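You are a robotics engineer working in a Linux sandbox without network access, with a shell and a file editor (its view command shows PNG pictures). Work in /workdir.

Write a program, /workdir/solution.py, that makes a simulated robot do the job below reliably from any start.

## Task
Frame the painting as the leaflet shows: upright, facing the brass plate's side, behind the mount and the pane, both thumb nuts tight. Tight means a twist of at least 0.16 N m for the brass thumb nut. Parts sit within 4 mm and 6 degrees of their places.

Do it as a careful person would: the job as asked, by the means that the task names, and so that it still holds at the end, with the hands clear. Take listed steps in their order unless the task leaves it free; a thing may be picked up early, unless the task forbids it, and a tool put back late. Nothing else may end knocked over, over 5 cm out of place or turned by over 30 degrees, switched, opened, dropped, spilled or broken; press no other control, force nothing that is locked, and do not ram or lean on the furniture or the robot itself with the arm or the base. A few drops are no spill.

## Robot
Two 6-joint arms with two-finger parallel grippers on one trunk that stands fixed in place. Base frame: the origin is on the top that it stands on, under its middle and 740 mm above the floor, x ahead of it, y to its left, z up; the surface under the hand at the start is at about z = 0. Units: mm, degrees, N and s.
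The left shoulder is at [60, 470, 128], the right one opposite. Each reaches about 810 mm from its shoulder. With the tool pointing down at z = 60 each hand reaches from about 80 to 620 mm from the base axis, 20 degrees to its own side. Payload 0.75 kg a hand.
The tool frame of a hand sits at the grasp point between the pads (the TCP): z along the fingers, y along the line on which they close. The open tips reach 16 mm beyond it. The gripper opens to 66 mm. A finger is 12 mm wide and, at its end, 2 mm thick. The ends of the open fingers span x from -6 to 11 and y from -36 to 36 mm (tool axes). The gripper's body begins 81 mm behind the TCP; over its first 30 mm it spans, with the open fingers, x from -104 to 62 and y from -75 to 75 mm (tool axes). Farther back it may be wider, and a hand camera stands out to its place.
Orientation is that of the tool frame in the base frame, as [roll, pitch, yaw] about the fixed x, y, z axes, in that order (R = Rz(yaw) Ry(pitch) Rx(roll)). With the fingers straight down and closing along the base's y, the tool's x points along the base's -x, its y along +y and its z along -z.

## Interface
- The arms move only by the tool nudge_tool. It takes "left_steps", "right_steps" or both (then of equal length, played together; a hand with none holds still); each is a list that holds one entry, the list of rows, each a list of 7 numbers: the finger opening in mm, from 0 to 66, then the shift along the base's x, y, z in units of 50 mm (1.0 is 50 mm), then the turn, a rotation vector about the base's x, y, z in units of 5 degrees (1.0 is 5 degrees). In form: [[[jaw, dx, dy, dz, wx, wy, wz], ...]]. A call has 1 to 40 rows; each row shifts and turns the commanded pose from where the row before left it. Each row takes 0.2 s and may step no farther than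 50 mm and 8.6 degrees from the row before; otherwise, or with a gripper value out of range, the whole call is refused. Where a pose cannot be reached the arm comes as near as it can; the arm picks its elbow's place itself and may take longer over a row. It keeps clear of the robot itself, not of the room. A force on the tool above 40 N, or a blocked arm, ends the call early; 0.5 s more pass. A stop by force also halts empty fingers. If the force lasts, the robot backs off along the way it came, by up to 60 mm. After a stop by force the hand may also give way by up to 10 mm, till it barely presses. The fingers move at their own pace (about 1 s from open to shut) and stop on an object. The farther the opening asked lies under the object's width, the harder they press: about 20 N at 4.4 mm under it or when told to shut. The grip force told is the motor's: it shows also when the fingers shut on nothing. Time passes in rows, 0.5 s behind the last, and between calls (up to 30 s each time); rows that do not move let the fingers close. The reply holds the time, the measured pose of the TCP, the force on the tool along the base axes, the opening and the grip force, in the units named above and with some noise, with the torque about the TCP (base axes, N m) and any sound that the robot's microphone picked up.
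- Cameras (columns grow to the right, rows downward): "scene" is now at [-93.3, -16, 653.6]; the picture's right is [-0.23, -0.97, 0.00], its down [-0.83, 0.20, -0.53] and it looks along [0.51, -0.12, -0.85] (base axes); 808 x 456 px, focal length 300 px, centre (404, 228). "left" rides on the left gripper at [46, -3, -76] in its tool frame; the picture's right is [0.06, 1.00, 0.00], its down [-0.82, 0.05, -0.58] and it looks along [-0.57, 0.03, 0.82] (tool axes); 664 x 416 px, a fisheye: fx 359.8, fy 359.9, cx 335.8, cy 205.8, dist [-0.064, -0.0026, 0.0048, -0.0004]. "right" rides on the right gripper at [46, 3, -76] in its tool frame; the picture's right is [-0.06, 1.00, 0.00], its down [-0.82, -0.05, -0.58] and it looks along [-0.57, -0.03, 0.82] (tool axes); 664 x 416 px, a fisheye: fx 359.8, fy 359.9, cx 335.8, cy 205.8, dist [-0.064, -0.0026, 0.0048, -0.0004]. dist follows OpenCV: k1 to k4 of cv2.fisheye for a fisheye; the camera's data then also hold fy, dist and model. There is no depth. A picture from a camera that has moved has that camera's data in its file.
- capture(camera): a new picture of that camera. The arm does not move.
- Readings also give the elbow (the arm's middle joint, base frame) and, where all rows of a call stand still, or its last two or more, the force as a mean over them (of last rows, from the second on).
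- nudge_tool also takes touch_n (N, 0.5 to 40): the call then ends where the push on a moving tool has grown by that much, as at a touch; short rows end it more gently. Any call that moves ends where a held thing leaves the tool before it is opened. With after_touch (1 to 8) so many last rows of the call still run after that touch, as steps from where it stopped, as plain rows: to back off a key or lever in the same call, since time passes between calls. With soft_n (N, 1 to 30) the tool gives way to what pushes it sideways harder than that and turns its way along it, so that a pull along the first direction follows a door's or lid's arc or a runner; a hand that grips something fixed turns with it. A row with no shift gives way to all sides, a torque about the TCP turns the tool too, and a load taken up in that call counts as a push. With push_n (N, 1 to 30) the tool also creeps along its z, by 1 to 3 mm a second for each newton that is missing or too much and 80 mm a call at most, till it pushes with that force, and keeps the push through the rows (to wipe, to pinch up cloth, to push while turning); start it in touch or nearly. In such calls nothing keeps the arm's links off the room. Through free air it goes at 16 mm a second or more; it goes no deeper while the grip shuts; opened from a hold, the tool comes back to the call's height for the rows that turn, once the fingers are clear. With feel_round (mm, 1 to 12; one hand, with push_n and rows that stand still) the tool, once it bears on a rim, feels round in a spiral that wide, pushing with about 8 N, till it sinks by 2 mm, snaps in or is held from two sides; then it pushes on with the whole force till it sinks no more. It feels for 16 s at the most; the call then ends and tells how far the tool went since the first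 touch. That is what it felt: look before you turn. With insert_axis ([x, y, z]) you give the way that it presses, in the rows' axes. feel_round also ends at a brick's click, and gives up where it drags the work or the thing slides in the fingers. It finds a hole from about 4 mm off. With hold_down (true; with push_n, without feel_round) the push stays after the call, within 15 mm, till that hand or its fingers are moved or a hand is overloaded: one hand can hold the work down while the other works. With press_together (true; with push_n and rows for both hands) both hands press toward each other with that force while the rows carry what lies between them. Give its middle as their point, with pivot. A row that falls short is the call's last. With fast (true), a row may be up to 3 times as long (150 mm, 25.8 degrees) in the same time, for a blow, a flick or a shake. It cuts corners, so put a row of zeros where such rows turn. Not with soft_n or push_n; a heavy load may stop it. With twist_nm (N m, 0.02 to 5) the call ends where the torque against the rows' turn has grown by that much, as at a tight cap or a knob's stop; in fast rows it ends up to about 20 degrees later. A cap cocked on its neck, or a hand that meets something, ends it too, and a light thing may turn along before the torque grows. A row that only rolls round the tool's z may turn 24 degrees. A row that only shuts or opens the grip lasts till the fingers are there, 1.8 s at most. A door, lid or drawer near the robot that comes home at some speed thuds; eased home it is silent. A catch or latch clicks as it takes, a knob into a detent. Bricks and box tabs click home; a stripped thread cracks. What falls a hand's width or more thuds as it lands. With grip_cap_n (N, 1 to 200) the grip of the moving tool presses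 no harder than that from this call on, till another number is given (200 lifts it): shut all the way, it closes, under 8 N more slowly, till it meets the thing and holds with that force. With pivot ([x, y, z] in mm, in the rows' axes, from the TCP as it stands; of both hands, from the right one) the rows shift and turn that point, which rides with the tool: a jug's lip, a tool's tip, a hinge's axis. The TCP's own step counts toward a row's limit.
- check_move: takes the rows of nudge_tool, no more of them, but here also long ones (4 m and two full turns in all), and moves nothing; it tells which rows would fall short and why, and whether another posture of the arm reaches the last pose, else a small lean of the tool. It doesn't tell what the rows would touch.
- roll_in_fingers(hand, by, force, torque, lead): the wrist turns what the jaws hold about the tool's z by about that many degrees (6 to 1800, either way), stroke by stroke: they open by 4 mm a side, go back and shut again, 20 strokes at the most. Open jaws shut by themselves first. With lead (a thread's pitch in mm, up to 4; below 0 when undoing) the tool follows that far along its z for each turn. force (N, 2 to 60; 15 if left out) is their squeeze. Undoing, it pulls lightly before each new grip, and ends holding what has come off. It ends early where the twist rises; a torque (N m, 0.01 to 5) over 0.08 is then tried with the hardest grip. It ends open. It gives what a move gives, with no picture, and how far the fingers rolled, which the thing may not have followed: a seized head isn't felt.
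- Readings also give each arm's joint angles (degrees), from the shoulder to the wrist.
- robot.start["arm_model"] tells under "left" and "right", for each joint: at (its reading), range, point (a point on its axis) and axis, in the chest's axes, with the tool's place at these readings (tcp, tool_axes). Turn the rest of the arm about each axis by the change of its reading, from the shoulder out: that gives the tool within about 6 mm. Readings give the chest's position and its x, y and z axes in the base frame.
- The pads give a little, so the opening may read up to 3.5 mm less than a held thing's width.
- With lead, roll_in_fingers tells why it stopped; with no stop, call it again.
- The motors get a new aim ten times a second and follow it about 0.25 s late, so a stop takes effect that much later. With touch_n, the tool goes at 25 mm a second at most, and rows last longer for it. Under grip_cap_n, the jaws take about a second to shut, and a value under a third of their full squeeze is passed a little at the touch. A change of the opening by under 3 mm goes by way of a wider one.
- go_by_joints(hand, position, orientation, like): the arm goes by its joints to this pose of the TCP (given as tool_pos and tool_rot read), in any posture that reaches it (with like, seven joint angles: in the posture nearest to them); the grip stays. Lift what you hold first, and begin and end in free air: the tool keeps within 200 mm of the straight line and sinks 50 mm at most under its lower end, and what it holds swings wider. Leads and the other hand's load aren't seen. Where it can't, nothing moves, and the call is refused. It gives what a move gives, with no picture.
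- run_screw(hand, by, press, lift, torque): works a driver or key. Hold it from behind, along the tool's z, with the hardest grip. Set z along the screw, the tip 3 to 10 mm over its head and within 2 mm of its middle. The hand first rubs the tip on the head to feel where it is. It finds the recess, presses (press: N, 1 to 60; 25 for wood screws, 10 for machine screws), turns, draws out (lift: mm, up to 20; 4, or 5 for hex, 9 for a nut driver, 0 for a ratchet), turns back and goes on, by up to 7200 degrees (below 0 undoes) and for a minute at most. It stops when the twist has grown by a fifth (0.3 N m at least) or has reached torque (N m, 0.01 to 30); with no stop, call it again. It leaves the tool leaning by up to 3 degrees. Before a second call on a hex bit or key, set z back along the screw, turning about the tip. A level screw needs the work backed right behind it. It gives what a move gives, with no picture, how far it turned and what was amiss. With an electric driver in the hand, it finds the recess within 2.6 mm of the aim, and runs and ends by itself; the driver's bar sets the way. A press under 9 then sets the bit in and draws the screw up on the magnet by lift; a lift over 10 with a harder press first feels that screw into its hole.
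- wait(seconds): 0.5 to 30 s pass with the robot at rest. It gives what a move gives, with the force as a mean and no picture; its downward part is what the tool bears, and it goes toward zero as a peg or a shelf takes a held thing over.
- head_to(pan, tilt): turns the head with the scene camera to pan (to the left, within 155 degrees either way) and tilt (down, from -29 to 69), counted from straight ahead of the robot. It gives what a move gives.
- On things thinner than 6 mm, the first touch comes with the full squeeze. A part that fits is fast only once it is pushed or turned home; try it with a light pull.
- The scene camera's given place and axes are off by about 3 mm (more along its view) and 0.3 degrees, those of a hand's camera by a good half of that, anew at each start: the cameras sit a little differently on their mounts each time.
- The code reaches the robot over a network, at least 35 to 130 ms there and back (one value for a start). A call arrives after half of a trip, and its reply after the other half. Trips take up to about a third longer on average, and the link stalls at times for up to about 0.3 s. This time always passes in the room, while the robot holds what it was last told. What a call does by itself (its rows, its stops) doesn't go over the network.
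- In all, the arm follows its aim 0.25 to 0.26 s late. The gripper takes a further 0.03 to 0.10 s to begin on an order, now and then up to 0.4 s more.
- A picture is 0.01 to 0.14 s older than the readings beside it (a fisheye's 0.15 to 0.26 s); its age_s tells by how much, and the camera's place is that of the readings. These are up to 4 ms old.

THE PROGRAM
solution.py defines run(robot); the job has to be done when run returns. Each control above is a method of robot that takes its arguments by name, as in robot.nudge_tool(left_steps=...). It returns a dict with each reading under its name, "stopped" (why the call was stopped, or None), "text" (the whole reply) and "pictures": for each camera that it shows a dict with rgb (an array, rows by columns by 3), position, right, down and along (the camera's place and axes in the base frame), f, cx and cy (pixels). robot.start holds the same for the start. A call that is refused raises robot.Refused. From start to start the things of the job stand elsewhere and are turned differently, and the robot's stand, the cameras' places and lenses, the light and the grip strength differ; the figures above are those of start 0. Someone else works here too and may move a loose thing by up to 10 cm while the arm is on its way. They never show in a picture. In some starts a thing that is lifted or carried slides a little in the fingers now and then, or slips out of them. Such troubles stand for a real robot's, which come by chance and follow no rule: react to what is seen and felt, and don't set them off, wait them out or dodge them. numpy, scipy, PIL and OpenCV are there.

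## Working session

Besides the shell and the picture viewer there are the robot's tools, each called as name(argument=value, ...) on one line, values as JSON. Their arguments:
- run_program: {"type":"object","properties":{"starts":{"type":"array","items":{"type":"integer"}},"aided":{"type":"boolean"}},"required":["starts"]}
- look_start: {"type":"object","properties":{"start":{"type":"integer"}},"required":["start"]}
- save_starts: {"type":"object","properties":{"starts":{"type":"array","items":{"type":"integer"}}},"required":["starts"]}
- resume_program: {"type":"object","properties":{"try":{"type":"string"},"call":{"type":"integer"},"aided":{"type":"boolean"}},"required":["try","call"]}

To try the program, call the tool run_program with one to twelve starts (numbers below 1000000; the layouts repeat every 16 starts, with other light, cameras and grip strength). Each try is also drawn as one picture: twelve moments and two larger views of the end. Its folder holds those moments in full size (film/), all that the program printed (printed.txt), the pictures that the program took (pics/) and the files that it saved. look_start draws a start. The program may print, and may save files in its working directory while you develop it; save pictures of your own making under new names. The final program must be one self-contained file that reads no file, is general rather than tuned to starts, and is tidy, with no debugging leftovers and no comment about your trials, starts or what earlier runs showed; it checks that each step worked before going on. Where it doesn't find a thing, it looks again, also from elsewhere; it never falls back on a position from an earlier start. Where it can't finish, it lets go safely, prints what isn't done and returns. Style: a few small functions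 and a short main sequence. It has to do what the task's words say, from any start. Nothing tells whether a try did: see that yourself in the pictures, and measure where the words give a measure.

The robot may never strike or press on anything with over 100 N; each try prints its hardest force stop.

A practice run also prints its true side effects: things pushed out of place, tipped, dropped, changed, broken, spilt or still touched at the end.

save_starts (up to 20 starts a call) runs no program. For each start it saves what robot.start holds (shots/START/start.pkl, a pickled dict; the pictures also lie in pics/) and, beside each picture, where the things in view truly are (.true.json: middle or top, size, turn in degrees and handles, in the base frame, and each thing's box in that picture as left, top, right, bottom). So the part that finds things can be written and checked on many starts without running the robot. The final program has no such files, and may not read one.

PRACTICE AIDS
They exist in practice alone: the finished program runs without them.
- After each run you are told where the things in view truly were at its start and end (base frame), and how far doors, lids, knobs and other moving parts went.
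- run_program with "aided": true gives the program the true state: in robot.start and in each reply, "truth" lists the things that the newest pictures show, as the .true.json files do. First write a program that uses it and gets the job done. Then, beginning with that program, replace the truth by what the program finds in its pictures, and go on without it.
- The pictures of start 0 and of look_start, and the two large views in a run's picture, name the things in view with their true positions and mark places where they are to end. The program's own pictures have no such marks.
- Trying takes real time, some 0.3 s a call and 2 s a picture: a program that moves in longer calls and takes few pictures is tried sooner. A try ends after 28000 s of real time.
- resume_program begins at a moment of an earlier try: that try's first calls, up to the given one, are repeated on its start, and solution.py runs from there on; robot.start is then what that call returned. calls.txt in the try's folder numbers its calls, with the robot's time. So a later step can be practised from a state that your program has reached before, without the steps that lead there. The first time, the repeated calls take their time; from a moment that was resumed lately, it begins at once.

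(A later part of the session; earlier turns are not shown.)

View /workdir/pics/m0.png

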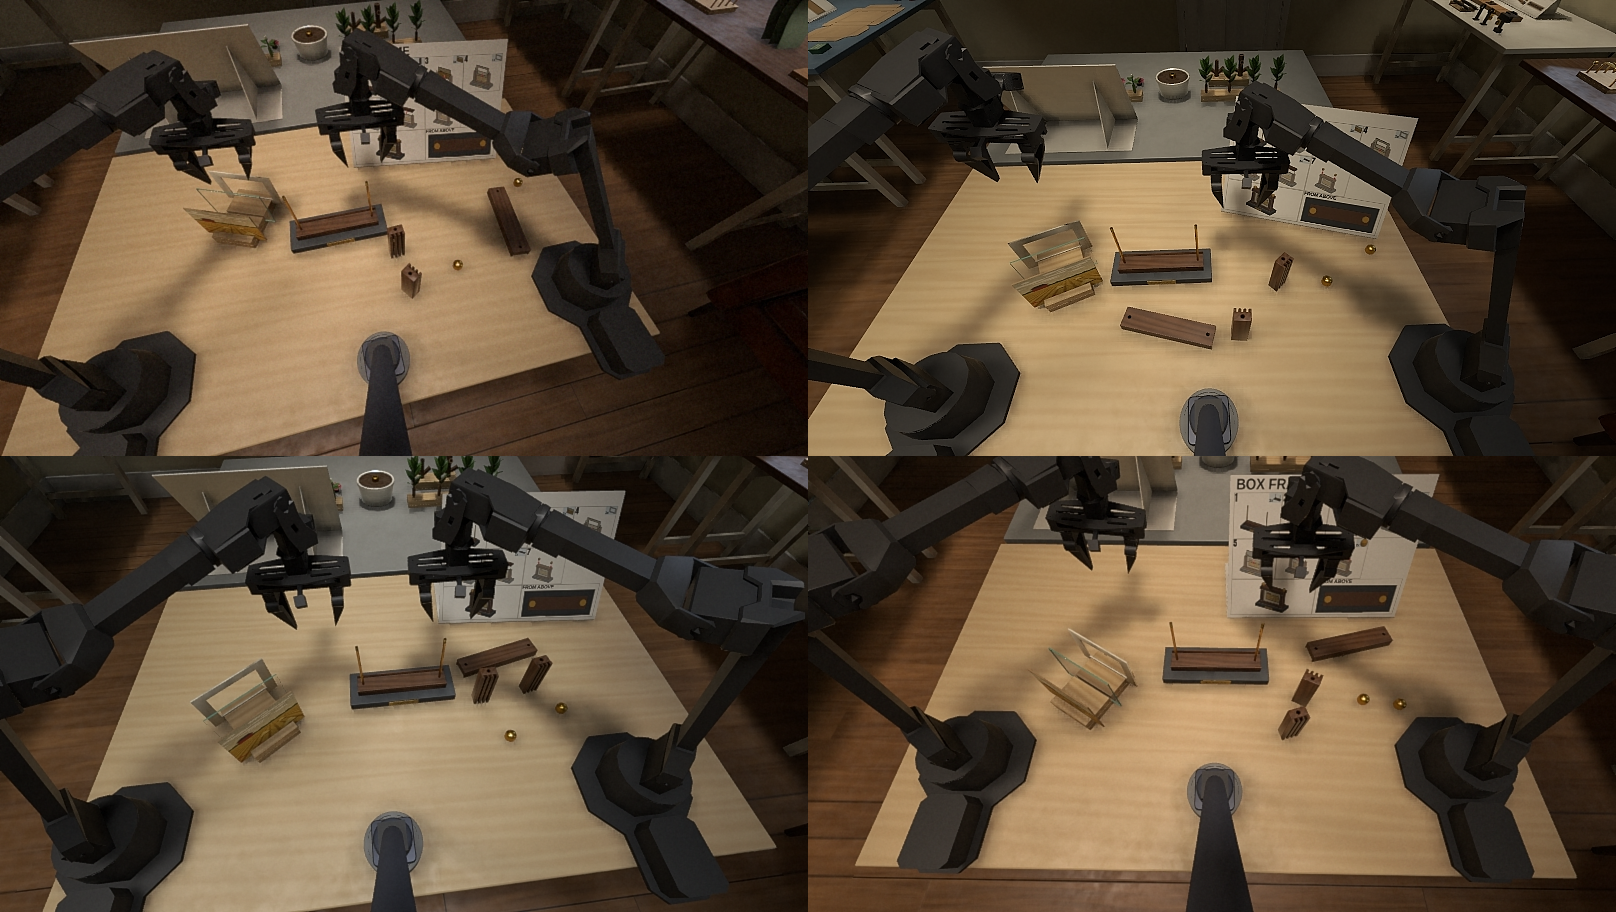

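View /workdir/pics/m1.png

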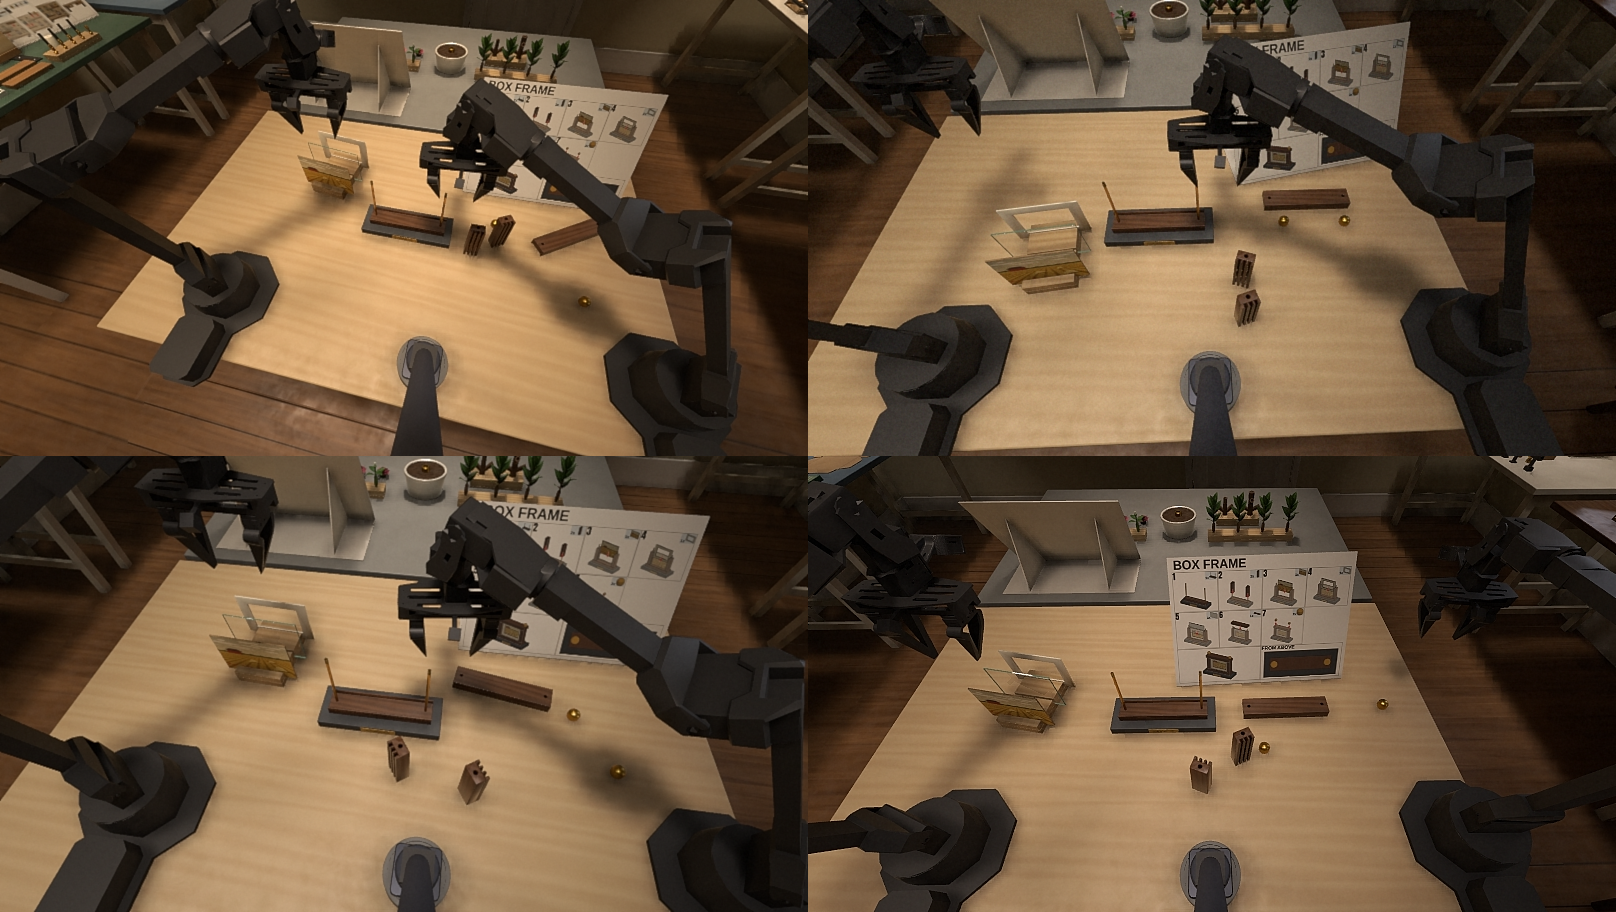

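View /workdir/pics/m2.png

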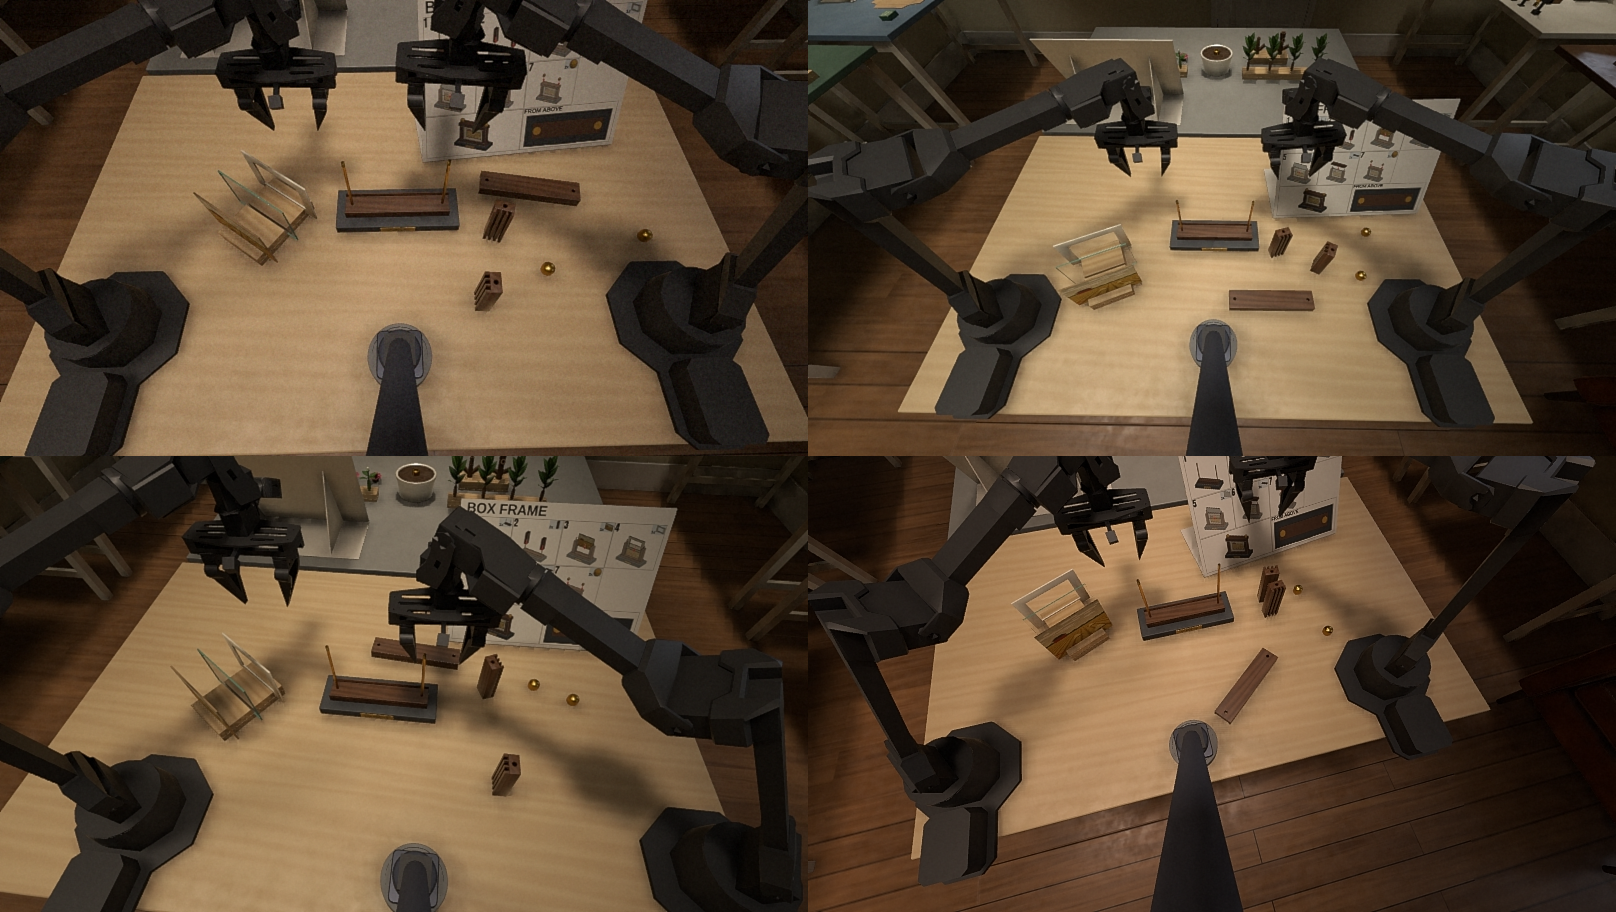

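View /workdir/pics/m3.png

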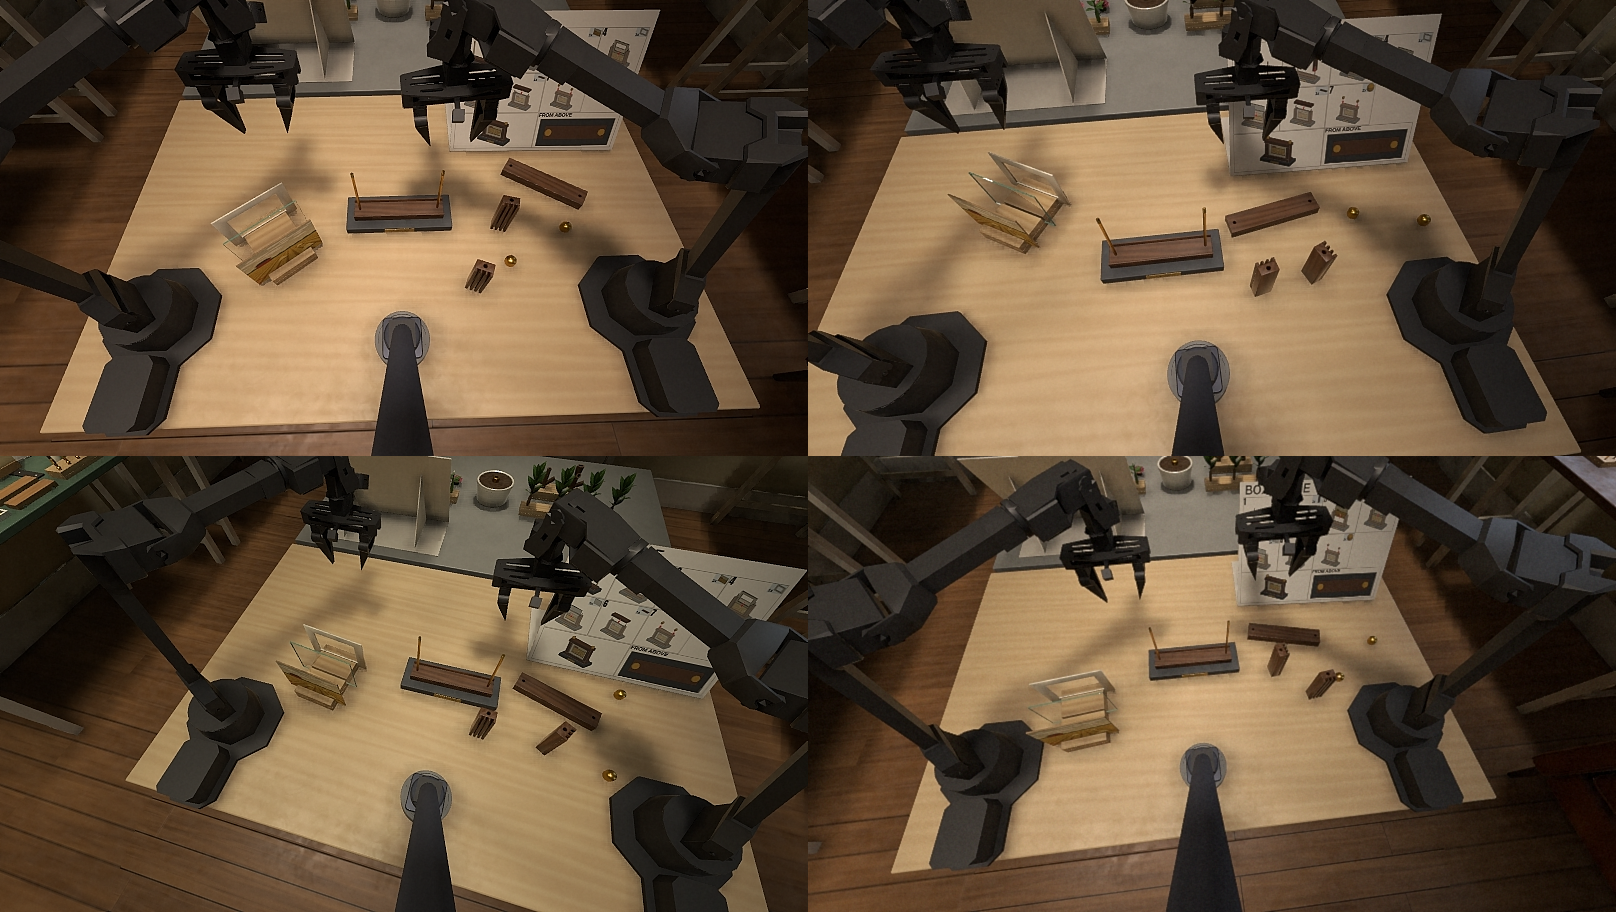

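```bash
mkdir -p /workdir/dev; cd /workdir; cat > dev/explib.py <<'EOF'
import numpy as np, pickle, cv2
from scipy.spatial.transform import Rotation as Rot
LOG=[]
def Rof(r,h): return Rot.from_euler('xyz',r[h+'_tool_rot'],degrees=True).as_matrix()
def Rz(a): return Rot.from_euler('z',a,degrees=True).as_matrix()
def Ry(a): return Rot.from_euler('y',a,degrees=True).as_matrix()
def Rx(a): return Rot.from_euler('x',a,degrees=True).as_matrix()
DOWN=np.diag([-1.,1,-1])
class B:
    def __init__(s,robot):
        s.robot=robot; s.r=robot.start; LOG.append(('start',None,robot.start))
        s.cp={h:np.array(s.r[h+'_tool_pos'],float) for h in ('left','right')}
        s.cR={h:Rof(s.r,h) for h in ('left','right')}
        s.jaw={h:s.r[h+'_gripper_width'] for h in ('left','right')}
    def call(s,name,**k):
        r=getattr(s.robot,name)(**k); LOG.append((name,k,r))
        if 'left_tool_pos' in r: s.r=r
        return r
    def go(s,h,p=None,R=None,jaw=None,step=30,rest=0,**k):
        p=s.cp[h] if p is None else np.array(p,float); R=s.cR[h] if R is None else R
        if jaw is not None: s.jaw[h]=jaw
        d=p-s.cp[h]; w=Rot.from_matrix(R@s.cR[h].T).as_rotvec(degrees=True)
        n=int(max(1,np.ceil(np.linalg.norm(d)/step),np.ceil(np.linalg.norm(w)/8)))
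        rows=[[float(s.jaw[h]),*map(float,d/n/50),*map(float,w/n/5)]]*n+[[float(s.jaw[h]),0,0,0,0,0,0]]*rest
        r=s.call('nudge_tool',**{h+'_steps':[rows]},**k)
        s.cp[h]=p; s.cR[h]=R
        e=np.array(r[h+'_tool_pos'])-p; ew=Rot.from_matrix(Rof(r,h)@R.T).as_rotvec(degrees=True)
        print(len(LOG)-1,h,'t',r['t'],'cmd',p.round(1),'err',e.round(1),ew.round(1),'F',r[h+'_force'],'w',r[h+'_gripper_width'],r['stopped'],list(r['pictures']))
        return r
    def cap(s,c): 
        r=s.call('capture',camera=c); print(len(LOG)-1,'cap',c,r['t'] if 't' in r else None); return r
    def look(s,h,target,dist,yaw,pitch):
        # pitch: how far the tool leans forward from straight down
        R=Rz(yaw)@Ry(-pitch)@DOWN
        al=R@np.array([-0.57,0,0.82]); cam=np.array(target)-al*dist
        s.go(h,cam-R@np.array([46,0,-76]),R); return s.cap(h)
def save(): pickle.dump(LOG,open('log.pkl','wb'))
EOF
cat dev/explib.py > solution.py; cat >> solution.py <<'EOF'
def run(robot):
    b=B(robot)
    try:
        r=b.go('right',[330,-400,260],DOWN); print(r['text']); print(r.keys())
        r=b.cap('right'); print(r['text']); print(r.keys())
        for y in (-270,-170,-80,20):
            b.look('right',[530,y,200],170,0,35)
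        for y in (20,-80,-170):
            b.look('right',[490,y,130],170,0,25)
        for y in (-30,-230):
            b.look('right',[450,y,50],190,0,15)
        b.go('right',[300,-200,260],DOWN)
        b.look('right',[350,-417,10],150,0,0)
        b.look('right',[350,-417,10],130,0,25)
        b.go('right',[300,-300,200],DOWN)
        b.look('right',[345,-220,10],180,60,0)
        b.go('right',[300,-200,260],DOWN)
        b.look('right',[223,-68,104],140,20,-20)
        b.look('right',[223,-68,80],170,20,10)
        b.look('right',[163,14,104],140,20,-25)
        b.go('right',[250,0,260],DOWN)
        b.look('right',[330,100,60],280,0,0)
        b.look('right',[330,100,60],280,0,-25)
        b.look('right',[330,20,120],190,0,20)
        b.look('right',[330,20,120],190,70,20)
        b.go('right',[250,-200,260],DOWN)
        b.look('left',[375,410,70],250,0,0)
        b.look('left',[321,421,70],200,-10,20)
        b.look('left',[375,410,70],250,-60,0)
        b.look('left',[330,100,70],280,-90,10)
        b.cap('scene')
    finally: save()
EOF
```

```text
(no output)
```

run_program(starts=[7], aided=true)

```text
start 7: the program ran to its end; ended at 55 s after 54 calls; force stops 0; side effects: none; picture: runs/002_start7/film.png
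truly, at the start (base frame, mm): grooved frame side middle [163.0, 14.0, 52.0], turned 157.0 degrees; grooved frame side middle [223.0, -68.0, 52.0], turned 23.0 degrees; wheat field painting middle [321.0, 421.0, 65.0], turned -101.0 degrees; cream window mount middle [428.0, 400.0, 65.0], turned -101.0 degrees; clear pane middle [375.0, 410.0, 65.0], turned -101.0 degrees; frame top rail middle [345.0, -182.0, 11.0], turned 91.0 degrees; brass thumb nut middle [242.0, -122.0, 11.0], turned 2.0 degrees; brass thumb nut middle [350.0, -417.0, 11.0], turned 135.0 degrees; slotted block middle [375.0, 410.0, 15.0], turned -101.0 degrees; leaflet middle [522.0, -128.0, 133.0], turned -87.0 degrees; slate plinth middle [330.0, 100.0, 83.0], turned -90.0 degrees
truly, at the end (base frame, mm): grooved frame side middle [163.0, 14.0, 52.0], turned 157.0 degrees; grooved frame side middle [223.0, -68.0, 52.0], turned 23.0 degrees; wheat field painting middle [321.0, 421.0, 65.0], turned -101.0 degrees; cream window mount middle [428.0, 400.0, 65.0], turned -101.0 degrees; clear pane middle [375.0, 410.0, 65.0], turned -101.0 degrees; frame top rail middle [345.0, -182.0, 11.0], turned 91.0 degrees; brass thumb nut middle [242.0, -122.0, 11.0], turned 2.0 degrees; brass thumb nut middle [350.0, -417.0, 11.0], turned 135.0 degrees; slate plinth middle [330.0, 100.0, 83.0], turned -90.0 degrees; slotted block middle [375.0, 410.0, 15.0], turned -101.0 degrees; leaflet middle [522.0, -128.0, 133.0], turned -87.0 degrees
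66.0 None []
20 cap right None
21 right t 18.7 cmd [ 300. -200.  260.] err [  2.9 -19.4  -8.4] [-1.6 -0.   0.2] F [-1.5, -2.3, -5.3] w 66.0 None []
22 right t 21.4 cmd [ 310.5 -417.    57. ] err [  2.2 -17.    5.8] [-0.1 -0.9  0.1] F [1.3, 0.7, 4.7] w 66.0 None []
23 cap right None
24 right t 22.9 cmd [ 311.6 -417.    25.9] err [ -0.  -19.4   1.4] [-0.2  0.6 -0.2] F [9.0, 0.2, -2.6] w 66.0 None []
25 cap right None
26 right t 25.3 cmd [ 300. -300.  200.] err [ -0.6 -23.    0.5] [-0.2 -0.7 -0. ] F [-6.6, -4.1, -5.0] w 66.0 None []
27 right t 27.6 cmd [ 316.7 -269.    81.6] err [  3.3 -19.7   6.3] [ 0.7 -0.6 -0.3] F [1.5, 0.7, 5.0] w 66.0 None []
28 cap right None
29 right t 30.0 cmd [ 300. -200.  260.] err [  1.  -21.1  -0.5] [-0.4 -0.6  0.2] F [-6.3, -7.2, -7.0] w 66.0 None []
30 right t 32.1 cmd [205.6 -74.3 152. ] err [  1.1 -21.3   1.5] [-0.5 -0.9 -0.1] F [-6.0, -11.8, -4.0] w 66.0 None []
31 cap right None
32 right t 33.7 cmd [165.6 -88.9 133.6] err [  1.5 -18.5  -5.3] [-1.8 -0.  -0.1] F [2.2, 11.0, 1.0] w 66.0 None []
33 cap right None
34 right t 35.5 cmd [149.6   9.1 153.4] err [ -0.2 -21.8  -0.3] [-0.5 -1.2  0.2] F [-5.7, -15.6, -4.6] w 66.0 None []
35 cap right None
36 right t 37.2 cmd [250.   0. 260.] err [ -1.1 -17.8  -2. ] [-0.8 -0.1  0.6] F [-7.4, -18.1, -11.2] w 66.0 None []
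37 right t 38.4 cmd [216.4 100.  213.6] err [ 25.7 -88.   29.6] [-0.8 -0.5  0.3] F [-1.6, -6.5, -1.8] w 66.0 None []
38 cap right None
39 right t 39.4 cmd [292.  100.  247.2] err [-50.3 -87.9  -3.7] [ -0.7 -25.5   0.5] F [-1.7, -4.5, -0.5] w 66.0 None []
40 cap right None
41 right t 41.5 cmd [244.2  20.  173.7] err [-52.7 -84.9 -12.6] [ -2.2 -24.9   0.4] F [-0.1, 13.1, 0.7] w 66.0 None []
42 cap right None
43 right t 44.1 cmd [300.6 -60.7 173.7] err [-51.6 -86.7  -6.7] [22.5 -8.2  0.4] F [3.4, 6.8, -0.4] w 66.0 None []
44 cap right None
45 right t 46.9 cmd [ 250. -200.  260.] err [-52.1 -87.2  -5.6] [ -1.3 -25.2   0.7] F [0.6, -0.9, -6.7] w 66.0 None []
46 left t 48.3 cmd [278.5 410.  199. ] err [-0.4 -0.4  0.4] [ 0.   0.6 -0.1] F [6.1, -1.8, 4.1] w 66.0 None []
47 cap left None
48 left t 49.9 cmd [228.4 437.3 129.4] err [-1.7  0.9 -0.4] [-0.1  0.4 -0.2] F [6.3, 0.1, 3.9] w 66.0 None []
49 cap left None
50 left t 52.2 cmd [326.8 493.6 199. ] err [-3.8 -1.5 -2.2] [-1.   0.3  0.1] F [-6.8, -2.0, -5.5] w 66.0 None []
51 cap left None
52 left t 54.8 cmd [330.  238.5 201.5] err [-2.6  4.9 -0.6] [0.2 1.1 0.1] F [-5.9, 5.0, -3.4] w 66.0 None []
53 cap left None
54 cap scene None
```

```bash
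cd /workdir; ls runs runs/002_start7 runs/002_start7/pics; head -c 9000 runs/002_start7/printed.txt | cut -c1-600; head -30 runs/002_start7/calls.txt | cut -c1-300
```

```text
runs:
002_start7

runs/002_start7:
calls.txt
film
film.png
log.pkl
pics
printed.txt
solution.py

runs/002_start7/pics:
000_left.json
000_left.png
000_right.json
000_right.png
000_scene.json
000_scene.png
002_right.json
002_right.png
004_right.json
004_right.png
007_right.json
007_right.png
009_right.json
009_right.png
011_right.json
011_right.png
013_right.json
013_right.png
016_right.json
016_right.png
018_right.json
018_right.png
020_right.json
020_right.png
023_right.json
023_right.png
026_right.json
026_right.png
029_right.json
029_right.png
032_right.json
032_right.png
036_right.json
036_right.png
038_right.json
038_right.png
041_right.json
041_right.png
044_right.json
044_right.png
046_right.json
046_right.png
049_right.json
049_right.png
051_right.json
051_right.png
055_left.json
055_left.png
057_left.json
057_left.png
060_left.json
060_left.png
062_left.json
062_left.png
063_scene.json
063_scene.png
1 right t 1.4 cmd [ 330. -400.  260.] err [ 5.2 -2.4 -5.3] [-0.3  0.8 -0.1] F [3.1, 1.2, -2.8] w 66.0 None []
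t: 1.4
left_tool_pos: [266.4, 376.7, 304.6]
left_tool_rot: [179.9, -0.3, -179.9]
left_force: [-0.7, -1.0, -0.8]
left_ft_torque: [0.06, -0.02, 0.03]
left_gripper_width: 66.0
left_gripper_force: 0.0
left_joint angles: [24.3, -22.9, 0.0, 98.1, 0.1, 105.2, 24.3]
left_elbow: [3.0, 495.8, 428.1]
right_tool_pos: [335.2, -402.4, 254.7]
right_tool_rot: [-179.7, -0.8, 179.9]
right_force: [3.1, 1.2, -2.8]
right_ft_torque: [-0.04, -0.21, 0.05]
right_gripper_width: 66.0
right_gripper_force: 0.1
right_joint angles: [13.9, -13.6, 0.0, 99.7, -0.1, 94.9, 14.0]
right_elbow: [48.1, -473.1, 433.8]
right joints allow a turn about the tool's z of: [160.0, -190.0]
chest position: [-0.0, -0.1, 128.1]
chest axes: [[1.0, 0.0, 0.0], [0.0, 1.0, 0.0], [0.0, 0.0, 1.0]]
head pan, tilt: [-0.9, 52.5]
dict_keys(['stopped', 'text', 't', 'left_tool_pos', 'left_tool_rot', 'left_force', 'left_ft_torque', 'left_gripper_width', 'left_gripper_force', 'left_joint angles', 'left_elbow', 'right_tool_pos', 'right_tool_rot', 'right_force', 'right_ft_torque', 'right_gripper_width', 'right_gripper_force', 'right_joint angles', 'right_elbow', "right joints allow a turn about the tool's z of", 'chest position', 'chest axes', 'head pan, tilt', 'truth', 'pictures'])
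2 cap right None
taken
dict_keys(['stopped', 'text', 'taken', 'truth', 'pictures'])
3 right t 3.6 cmd [ 451.9 -270.   222.7] err [-1.9 -1.9  2.8] [-0.2  0.1 -0. ] F [-2.9, -1.8, 1.5] w 66.0 None []
4 cap right None
5 right t 5.2 cmd [ 451.9 -170.   222.7] err [-1.5 -2.5 -2.6] [-0.5  0.1  0.2] F [-7.1, -9.2, -4.8] w 66.0 None []
6 cap right None
7 right t 6.6 cmd [451.9 -80.  222.7] err [-1.4 -1.3 -2.1] [-0.7  0.1  0.3] F [-8.7, -13.0, -5.4] w 66.0 None []
8 cap right None
9 right t 8.2 cmd [451.9  20.  222.7] err [  0.2 -17.6  -5. ] [-0.7 -0.   0.1] F [-5.9, -11.4, -3.5] w 66.0 None []
10 cap right None
11 right t 9.6 cmd [417.1  20.  165.9] err [  2.5 -17.4 -23.9] [-2.6  0.2 -0.1] F [13.5, 21.9, 4.1] w 66.0 None []
12 cap right None
13 right t 11.2 cmd [417.1 -80.  165.9] err [  2.3 -15.2 -16.6] [-2.   0.2 -0.3] F [8.8, 11.7, 2.9] w 66.0 None []
14 cap right None
15 right t 12.6 cmd [ 417.1 -170.   165.9] err [  0.6 -13.8 -10.6] [-1.6  0.2 -0.3] F [7.7, 10.5, 1.7] w 66.0 None []
16 cap right None
17 right t 14.6 cmd [369.2 -30.  111. ] err [ -0.8 -22.9  -1.6] [-0.8 -0.5 -0. ] F [-6.7, -12.6, -3.5] w 66.0 None []
18 cap right None
19 right t 16.7 cmd [ 369.2 -230.   111. ] err [  1.2 -16.7  -6.8] [-1.4  0.3  0. ] F [8.6, 7.2, -0.7] w 66.0 None []
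20 cap right None
21 right t 18.7 cmd [ 300. -200.  260.] err [  2.9 -19.4  -8.4] [-1.6 -0.   0.2] F [-1.5, -2.3, -5.3] w 66.0 None []
22 right t 21.4 cmd [ 310.5 -417.    57. ] err [  2.2 -17.    5.8] [-0.1 -0.9  0.1] F [1.3, 0.7, 4.7] w 66.0 None []
23 cap right None
24 right t 22.9 cmd [ 311.6 -417.    25.9] err [ -0.  -19.4   1.4] [-0.2  0.6 -0.2] F [9.0, 0.2, -2.6] w 66.0 None []
25 cap right None
26 right t 25.3 cmd [ 300. -300.  200.] err [ -0.6 -23.    0.5] [-0.2 -0.7 -0. ] F [-6.6, -4.1, -5.0] w 66.0 None []
27 right t 27.6 cmd [ 316.7 -269.    81.6] err [  3.3 -19.7   6.3] [ 0.7 -0.6 -0.3] F [1.5, 0.7, 5.0] w 66.0 None []
28 cap right None
29 right t 30.0 cmd [ 300. -200.  260.] err [  1.  -21.1  -0.5] [-0.4 -0.6  0.2] F [-6.3, -7.2, -7.0] w 66.0 None []
30 right t 32.1 cmd [205.6 -74.3 152. ] err [  1.1 -21.3   1.5] [-0.5 -0.9 -0.1] F [-6.0, -11.8, -4.0] w 66.0 None []
31 cap right None
32 right t 33.7 cmd [165.6 -88.9 133.6] err [  1.5 -18.5  -5.3] [-1.8 -0.  -0.1] F [2.2, 11.0, 1.0] w 66.0 None []
33 cap right None
34 right t 35.5 cmd [149.6   9.1 153.4] err [ -0.2 -21.8  -0.3] [-0.5 -1.2  0.2] F [-5.7, -15.6, -4.6] w 66.0 None []
35 cap right None
36 right t 37.2 cmd [250.   0. 260.] err [ -1.1 -17.8  -2. ] [-0.8 -0.1  0.6] F [-7.4, -18.1, -11.2] w 66.0 None []
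37 right t 38.4 cmd [216.4 100.  213.6] err [ 25.7 -88.   29.6] [-0.8 -0.5  0.3] F [-1.6, -6.5, -1.8] w 66.0 None []
38 cap right None
39 right t 39.4 cmd [292.  100.  247.2] err [-50.3 -87.9  -3.7] [ -0.7 -25.5   0.5] F [-1.7, -4.5, -0.5] w 66.0 None []
40 cap right None
41 right t 41.5 cmd [244.2  20.  173.7] err [-52.7 -84.9 -12.6] [ -2.2 -24.9   0.4] F [-0.1, 13.1, 0.7] w 66.0 None []
42 cap right None
43 right t 44.1 cmd [300.6 -60.7 173.7] err [-51.6 -86.7  -6.7] [22.5 -8.2  0.4] F [3.4, 6.8, -0.4] w 66.0 None []
44 cap right None
45 right t 46.9 cmd [ 250. -200.  260.] err [-52.1 -87.2  -5.6] [ -1.3 -25.2   0.7] F [0.6, -0.9, -6.7] w 66.0 None []
46 left t 48.3 cmd [278.5 410.  199. ] err [-0.4 -0.4  0.4] [ 0.   0.6 -0.1] F [6.1, -1.8, 4.1] w 66.0 None []
47 cap left None
48 left t 49.9 cmd [228.4 437.3 129.4] err [-1.7  0.9 -0.4] [-0.1  0.4 -0.2] F [6.3, 0.1, 3.9] w 66.0 None []
49 cap left None
50 left t 52.2 cmd [326.8 493.6 199. ] err [-3.8 -1.5 -2.2] [-1.   0.3  0.1] F [-6.8, -2.0, -5.5] w 66.0 None []
51 cap left None
52 left t 54.8 cmd [330.  238.5 201.5] err [-2.6  4.9 -0.6] [0.2 1.1 0.1] F [-5.9, 5.0, -3.4] w 66.0 None []
53 cap left None
54 cap scene None
1 1.4 s nudge_tool
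2 1.6 s capture
3 3.6 s nudge_tool
4 3.8 s capture
5 5.2 s nudge_tool
6 5.3 s capture
7 6.6 s nudge_tool
8 6.7 s capture
9 8.2 s nudge_tool
10 8.3 s capture
11 9.6 s nudge_tool
12 9.7 s capture
13 11.2 s nudge_tool
14 11.3 s capture
15 12.6 s nudge_tool
16 12.7 s capture
17 14.6 s nudge_tool
18 14.7 s capture
19 16.7 s nudge_tool
20 16.9 s capture
21 18.7 s nudge_tool
22 21.4 s nudge_tool
23 21.5 s capture
24 22.9 s nudge_tool
25 23.1 s capture
26 25.3 s nudge_tool
27 27.6 s nudge_tool
28 27.7 s capture
29 30.0 s nudge_tool
30 32.1 s nudge_tool
```

View /workdir/runs/002_start7/film.png

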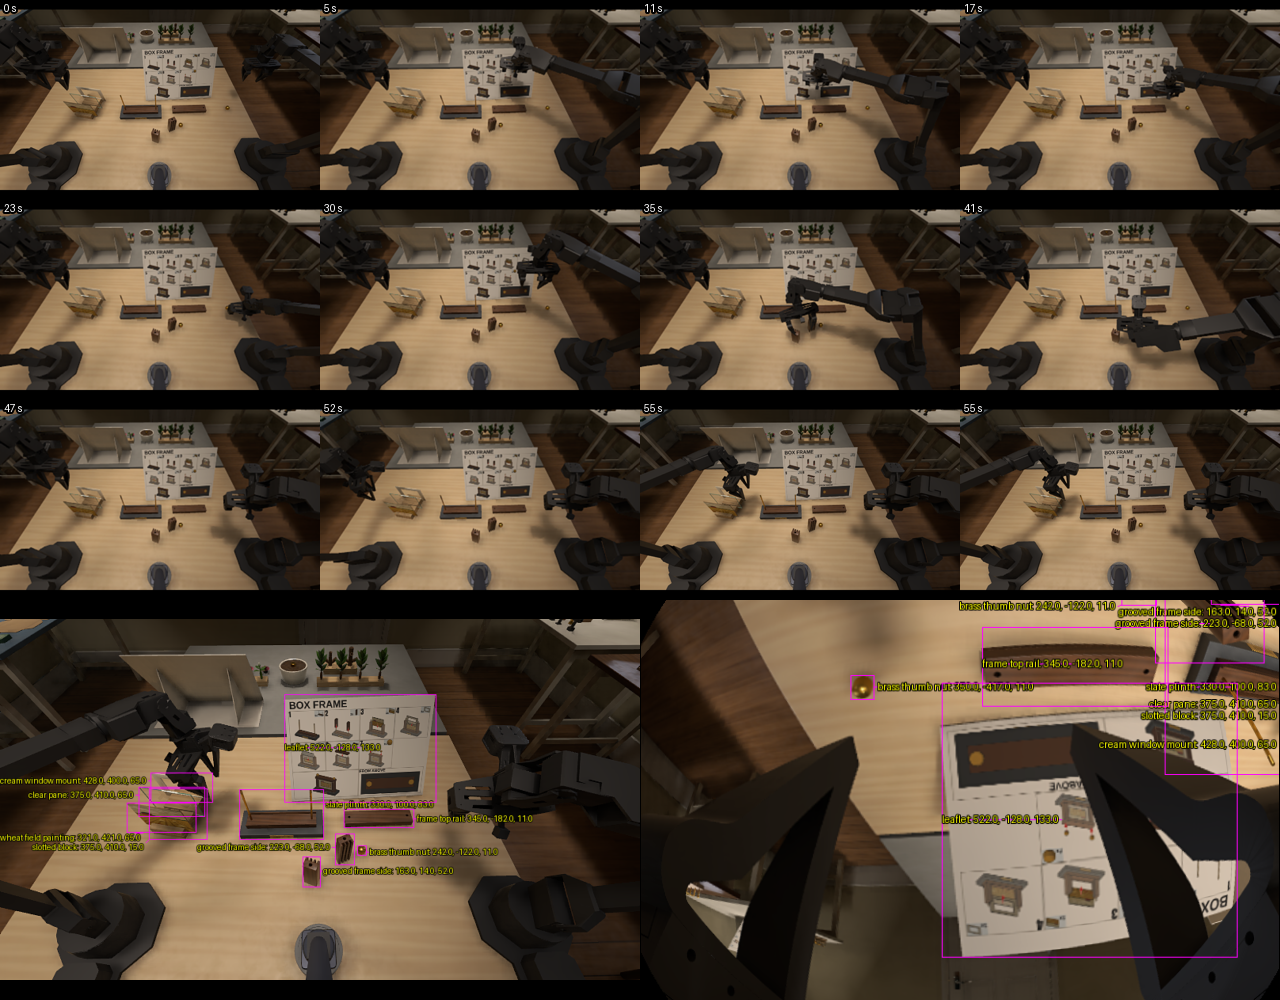

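```bash
cd /workdir; cat > dev/mont.py <<'EOF'
import sys,cv2,numpy as np
def mont(ims,out,cols=2,scale=1,rot=False,labels=None):
    ims=[cv2.imread(i) if isinstance(i,str) else i for i in ims]
    if rot: ims=[i[::-1,::-1].copy() for i in ims]
    ims=[cv2.resize(i,None,fx=scale,fy=scale,interpolation=cv2.INTER_CUBIC if scale>1 else cv2.INTER_AREA) for i in ims]
    h=max(i.shape[0] for i in ims); w=max(i.shape[1] for i in ims)
    rows=-(-len(ims)//cols); W=np.zeros((rows*h,cols*w,3),np.uint8)
    for k,i in enumerate(ims):
        if labels: cv2.putText(i,str(labels[k]),(4,16),0,0.5,(0,255,255),1)
        W[k//cols*h:k//cols*h+i.shape[0],k%cols*w:k%cols*w+i.shape[1]]=i
    cv2.imwrite(out,W)
EOF
python3 -c "
import sys; sys.path.insert(0,'dev')
from mont import *
d='runs/002_start7/pics/'
mont([d+f'{i:03d}_right.png' for i in (4,7,9,11,13,16)],'pics/a.png',2,1.2,True)
mont([d+f'{i:03d}_right.png' for i in (26,29,32,36,38,41)],'pics/b.png',2,1.2,True)
mont([d+f'{i:03d}_right.png' for i in (44,51)]+[d+f'{i:03d}_left.png' for i in (55,57,60,62)],'pics/c.png',2,1.2,True)
"
```

```text
(no output)
```

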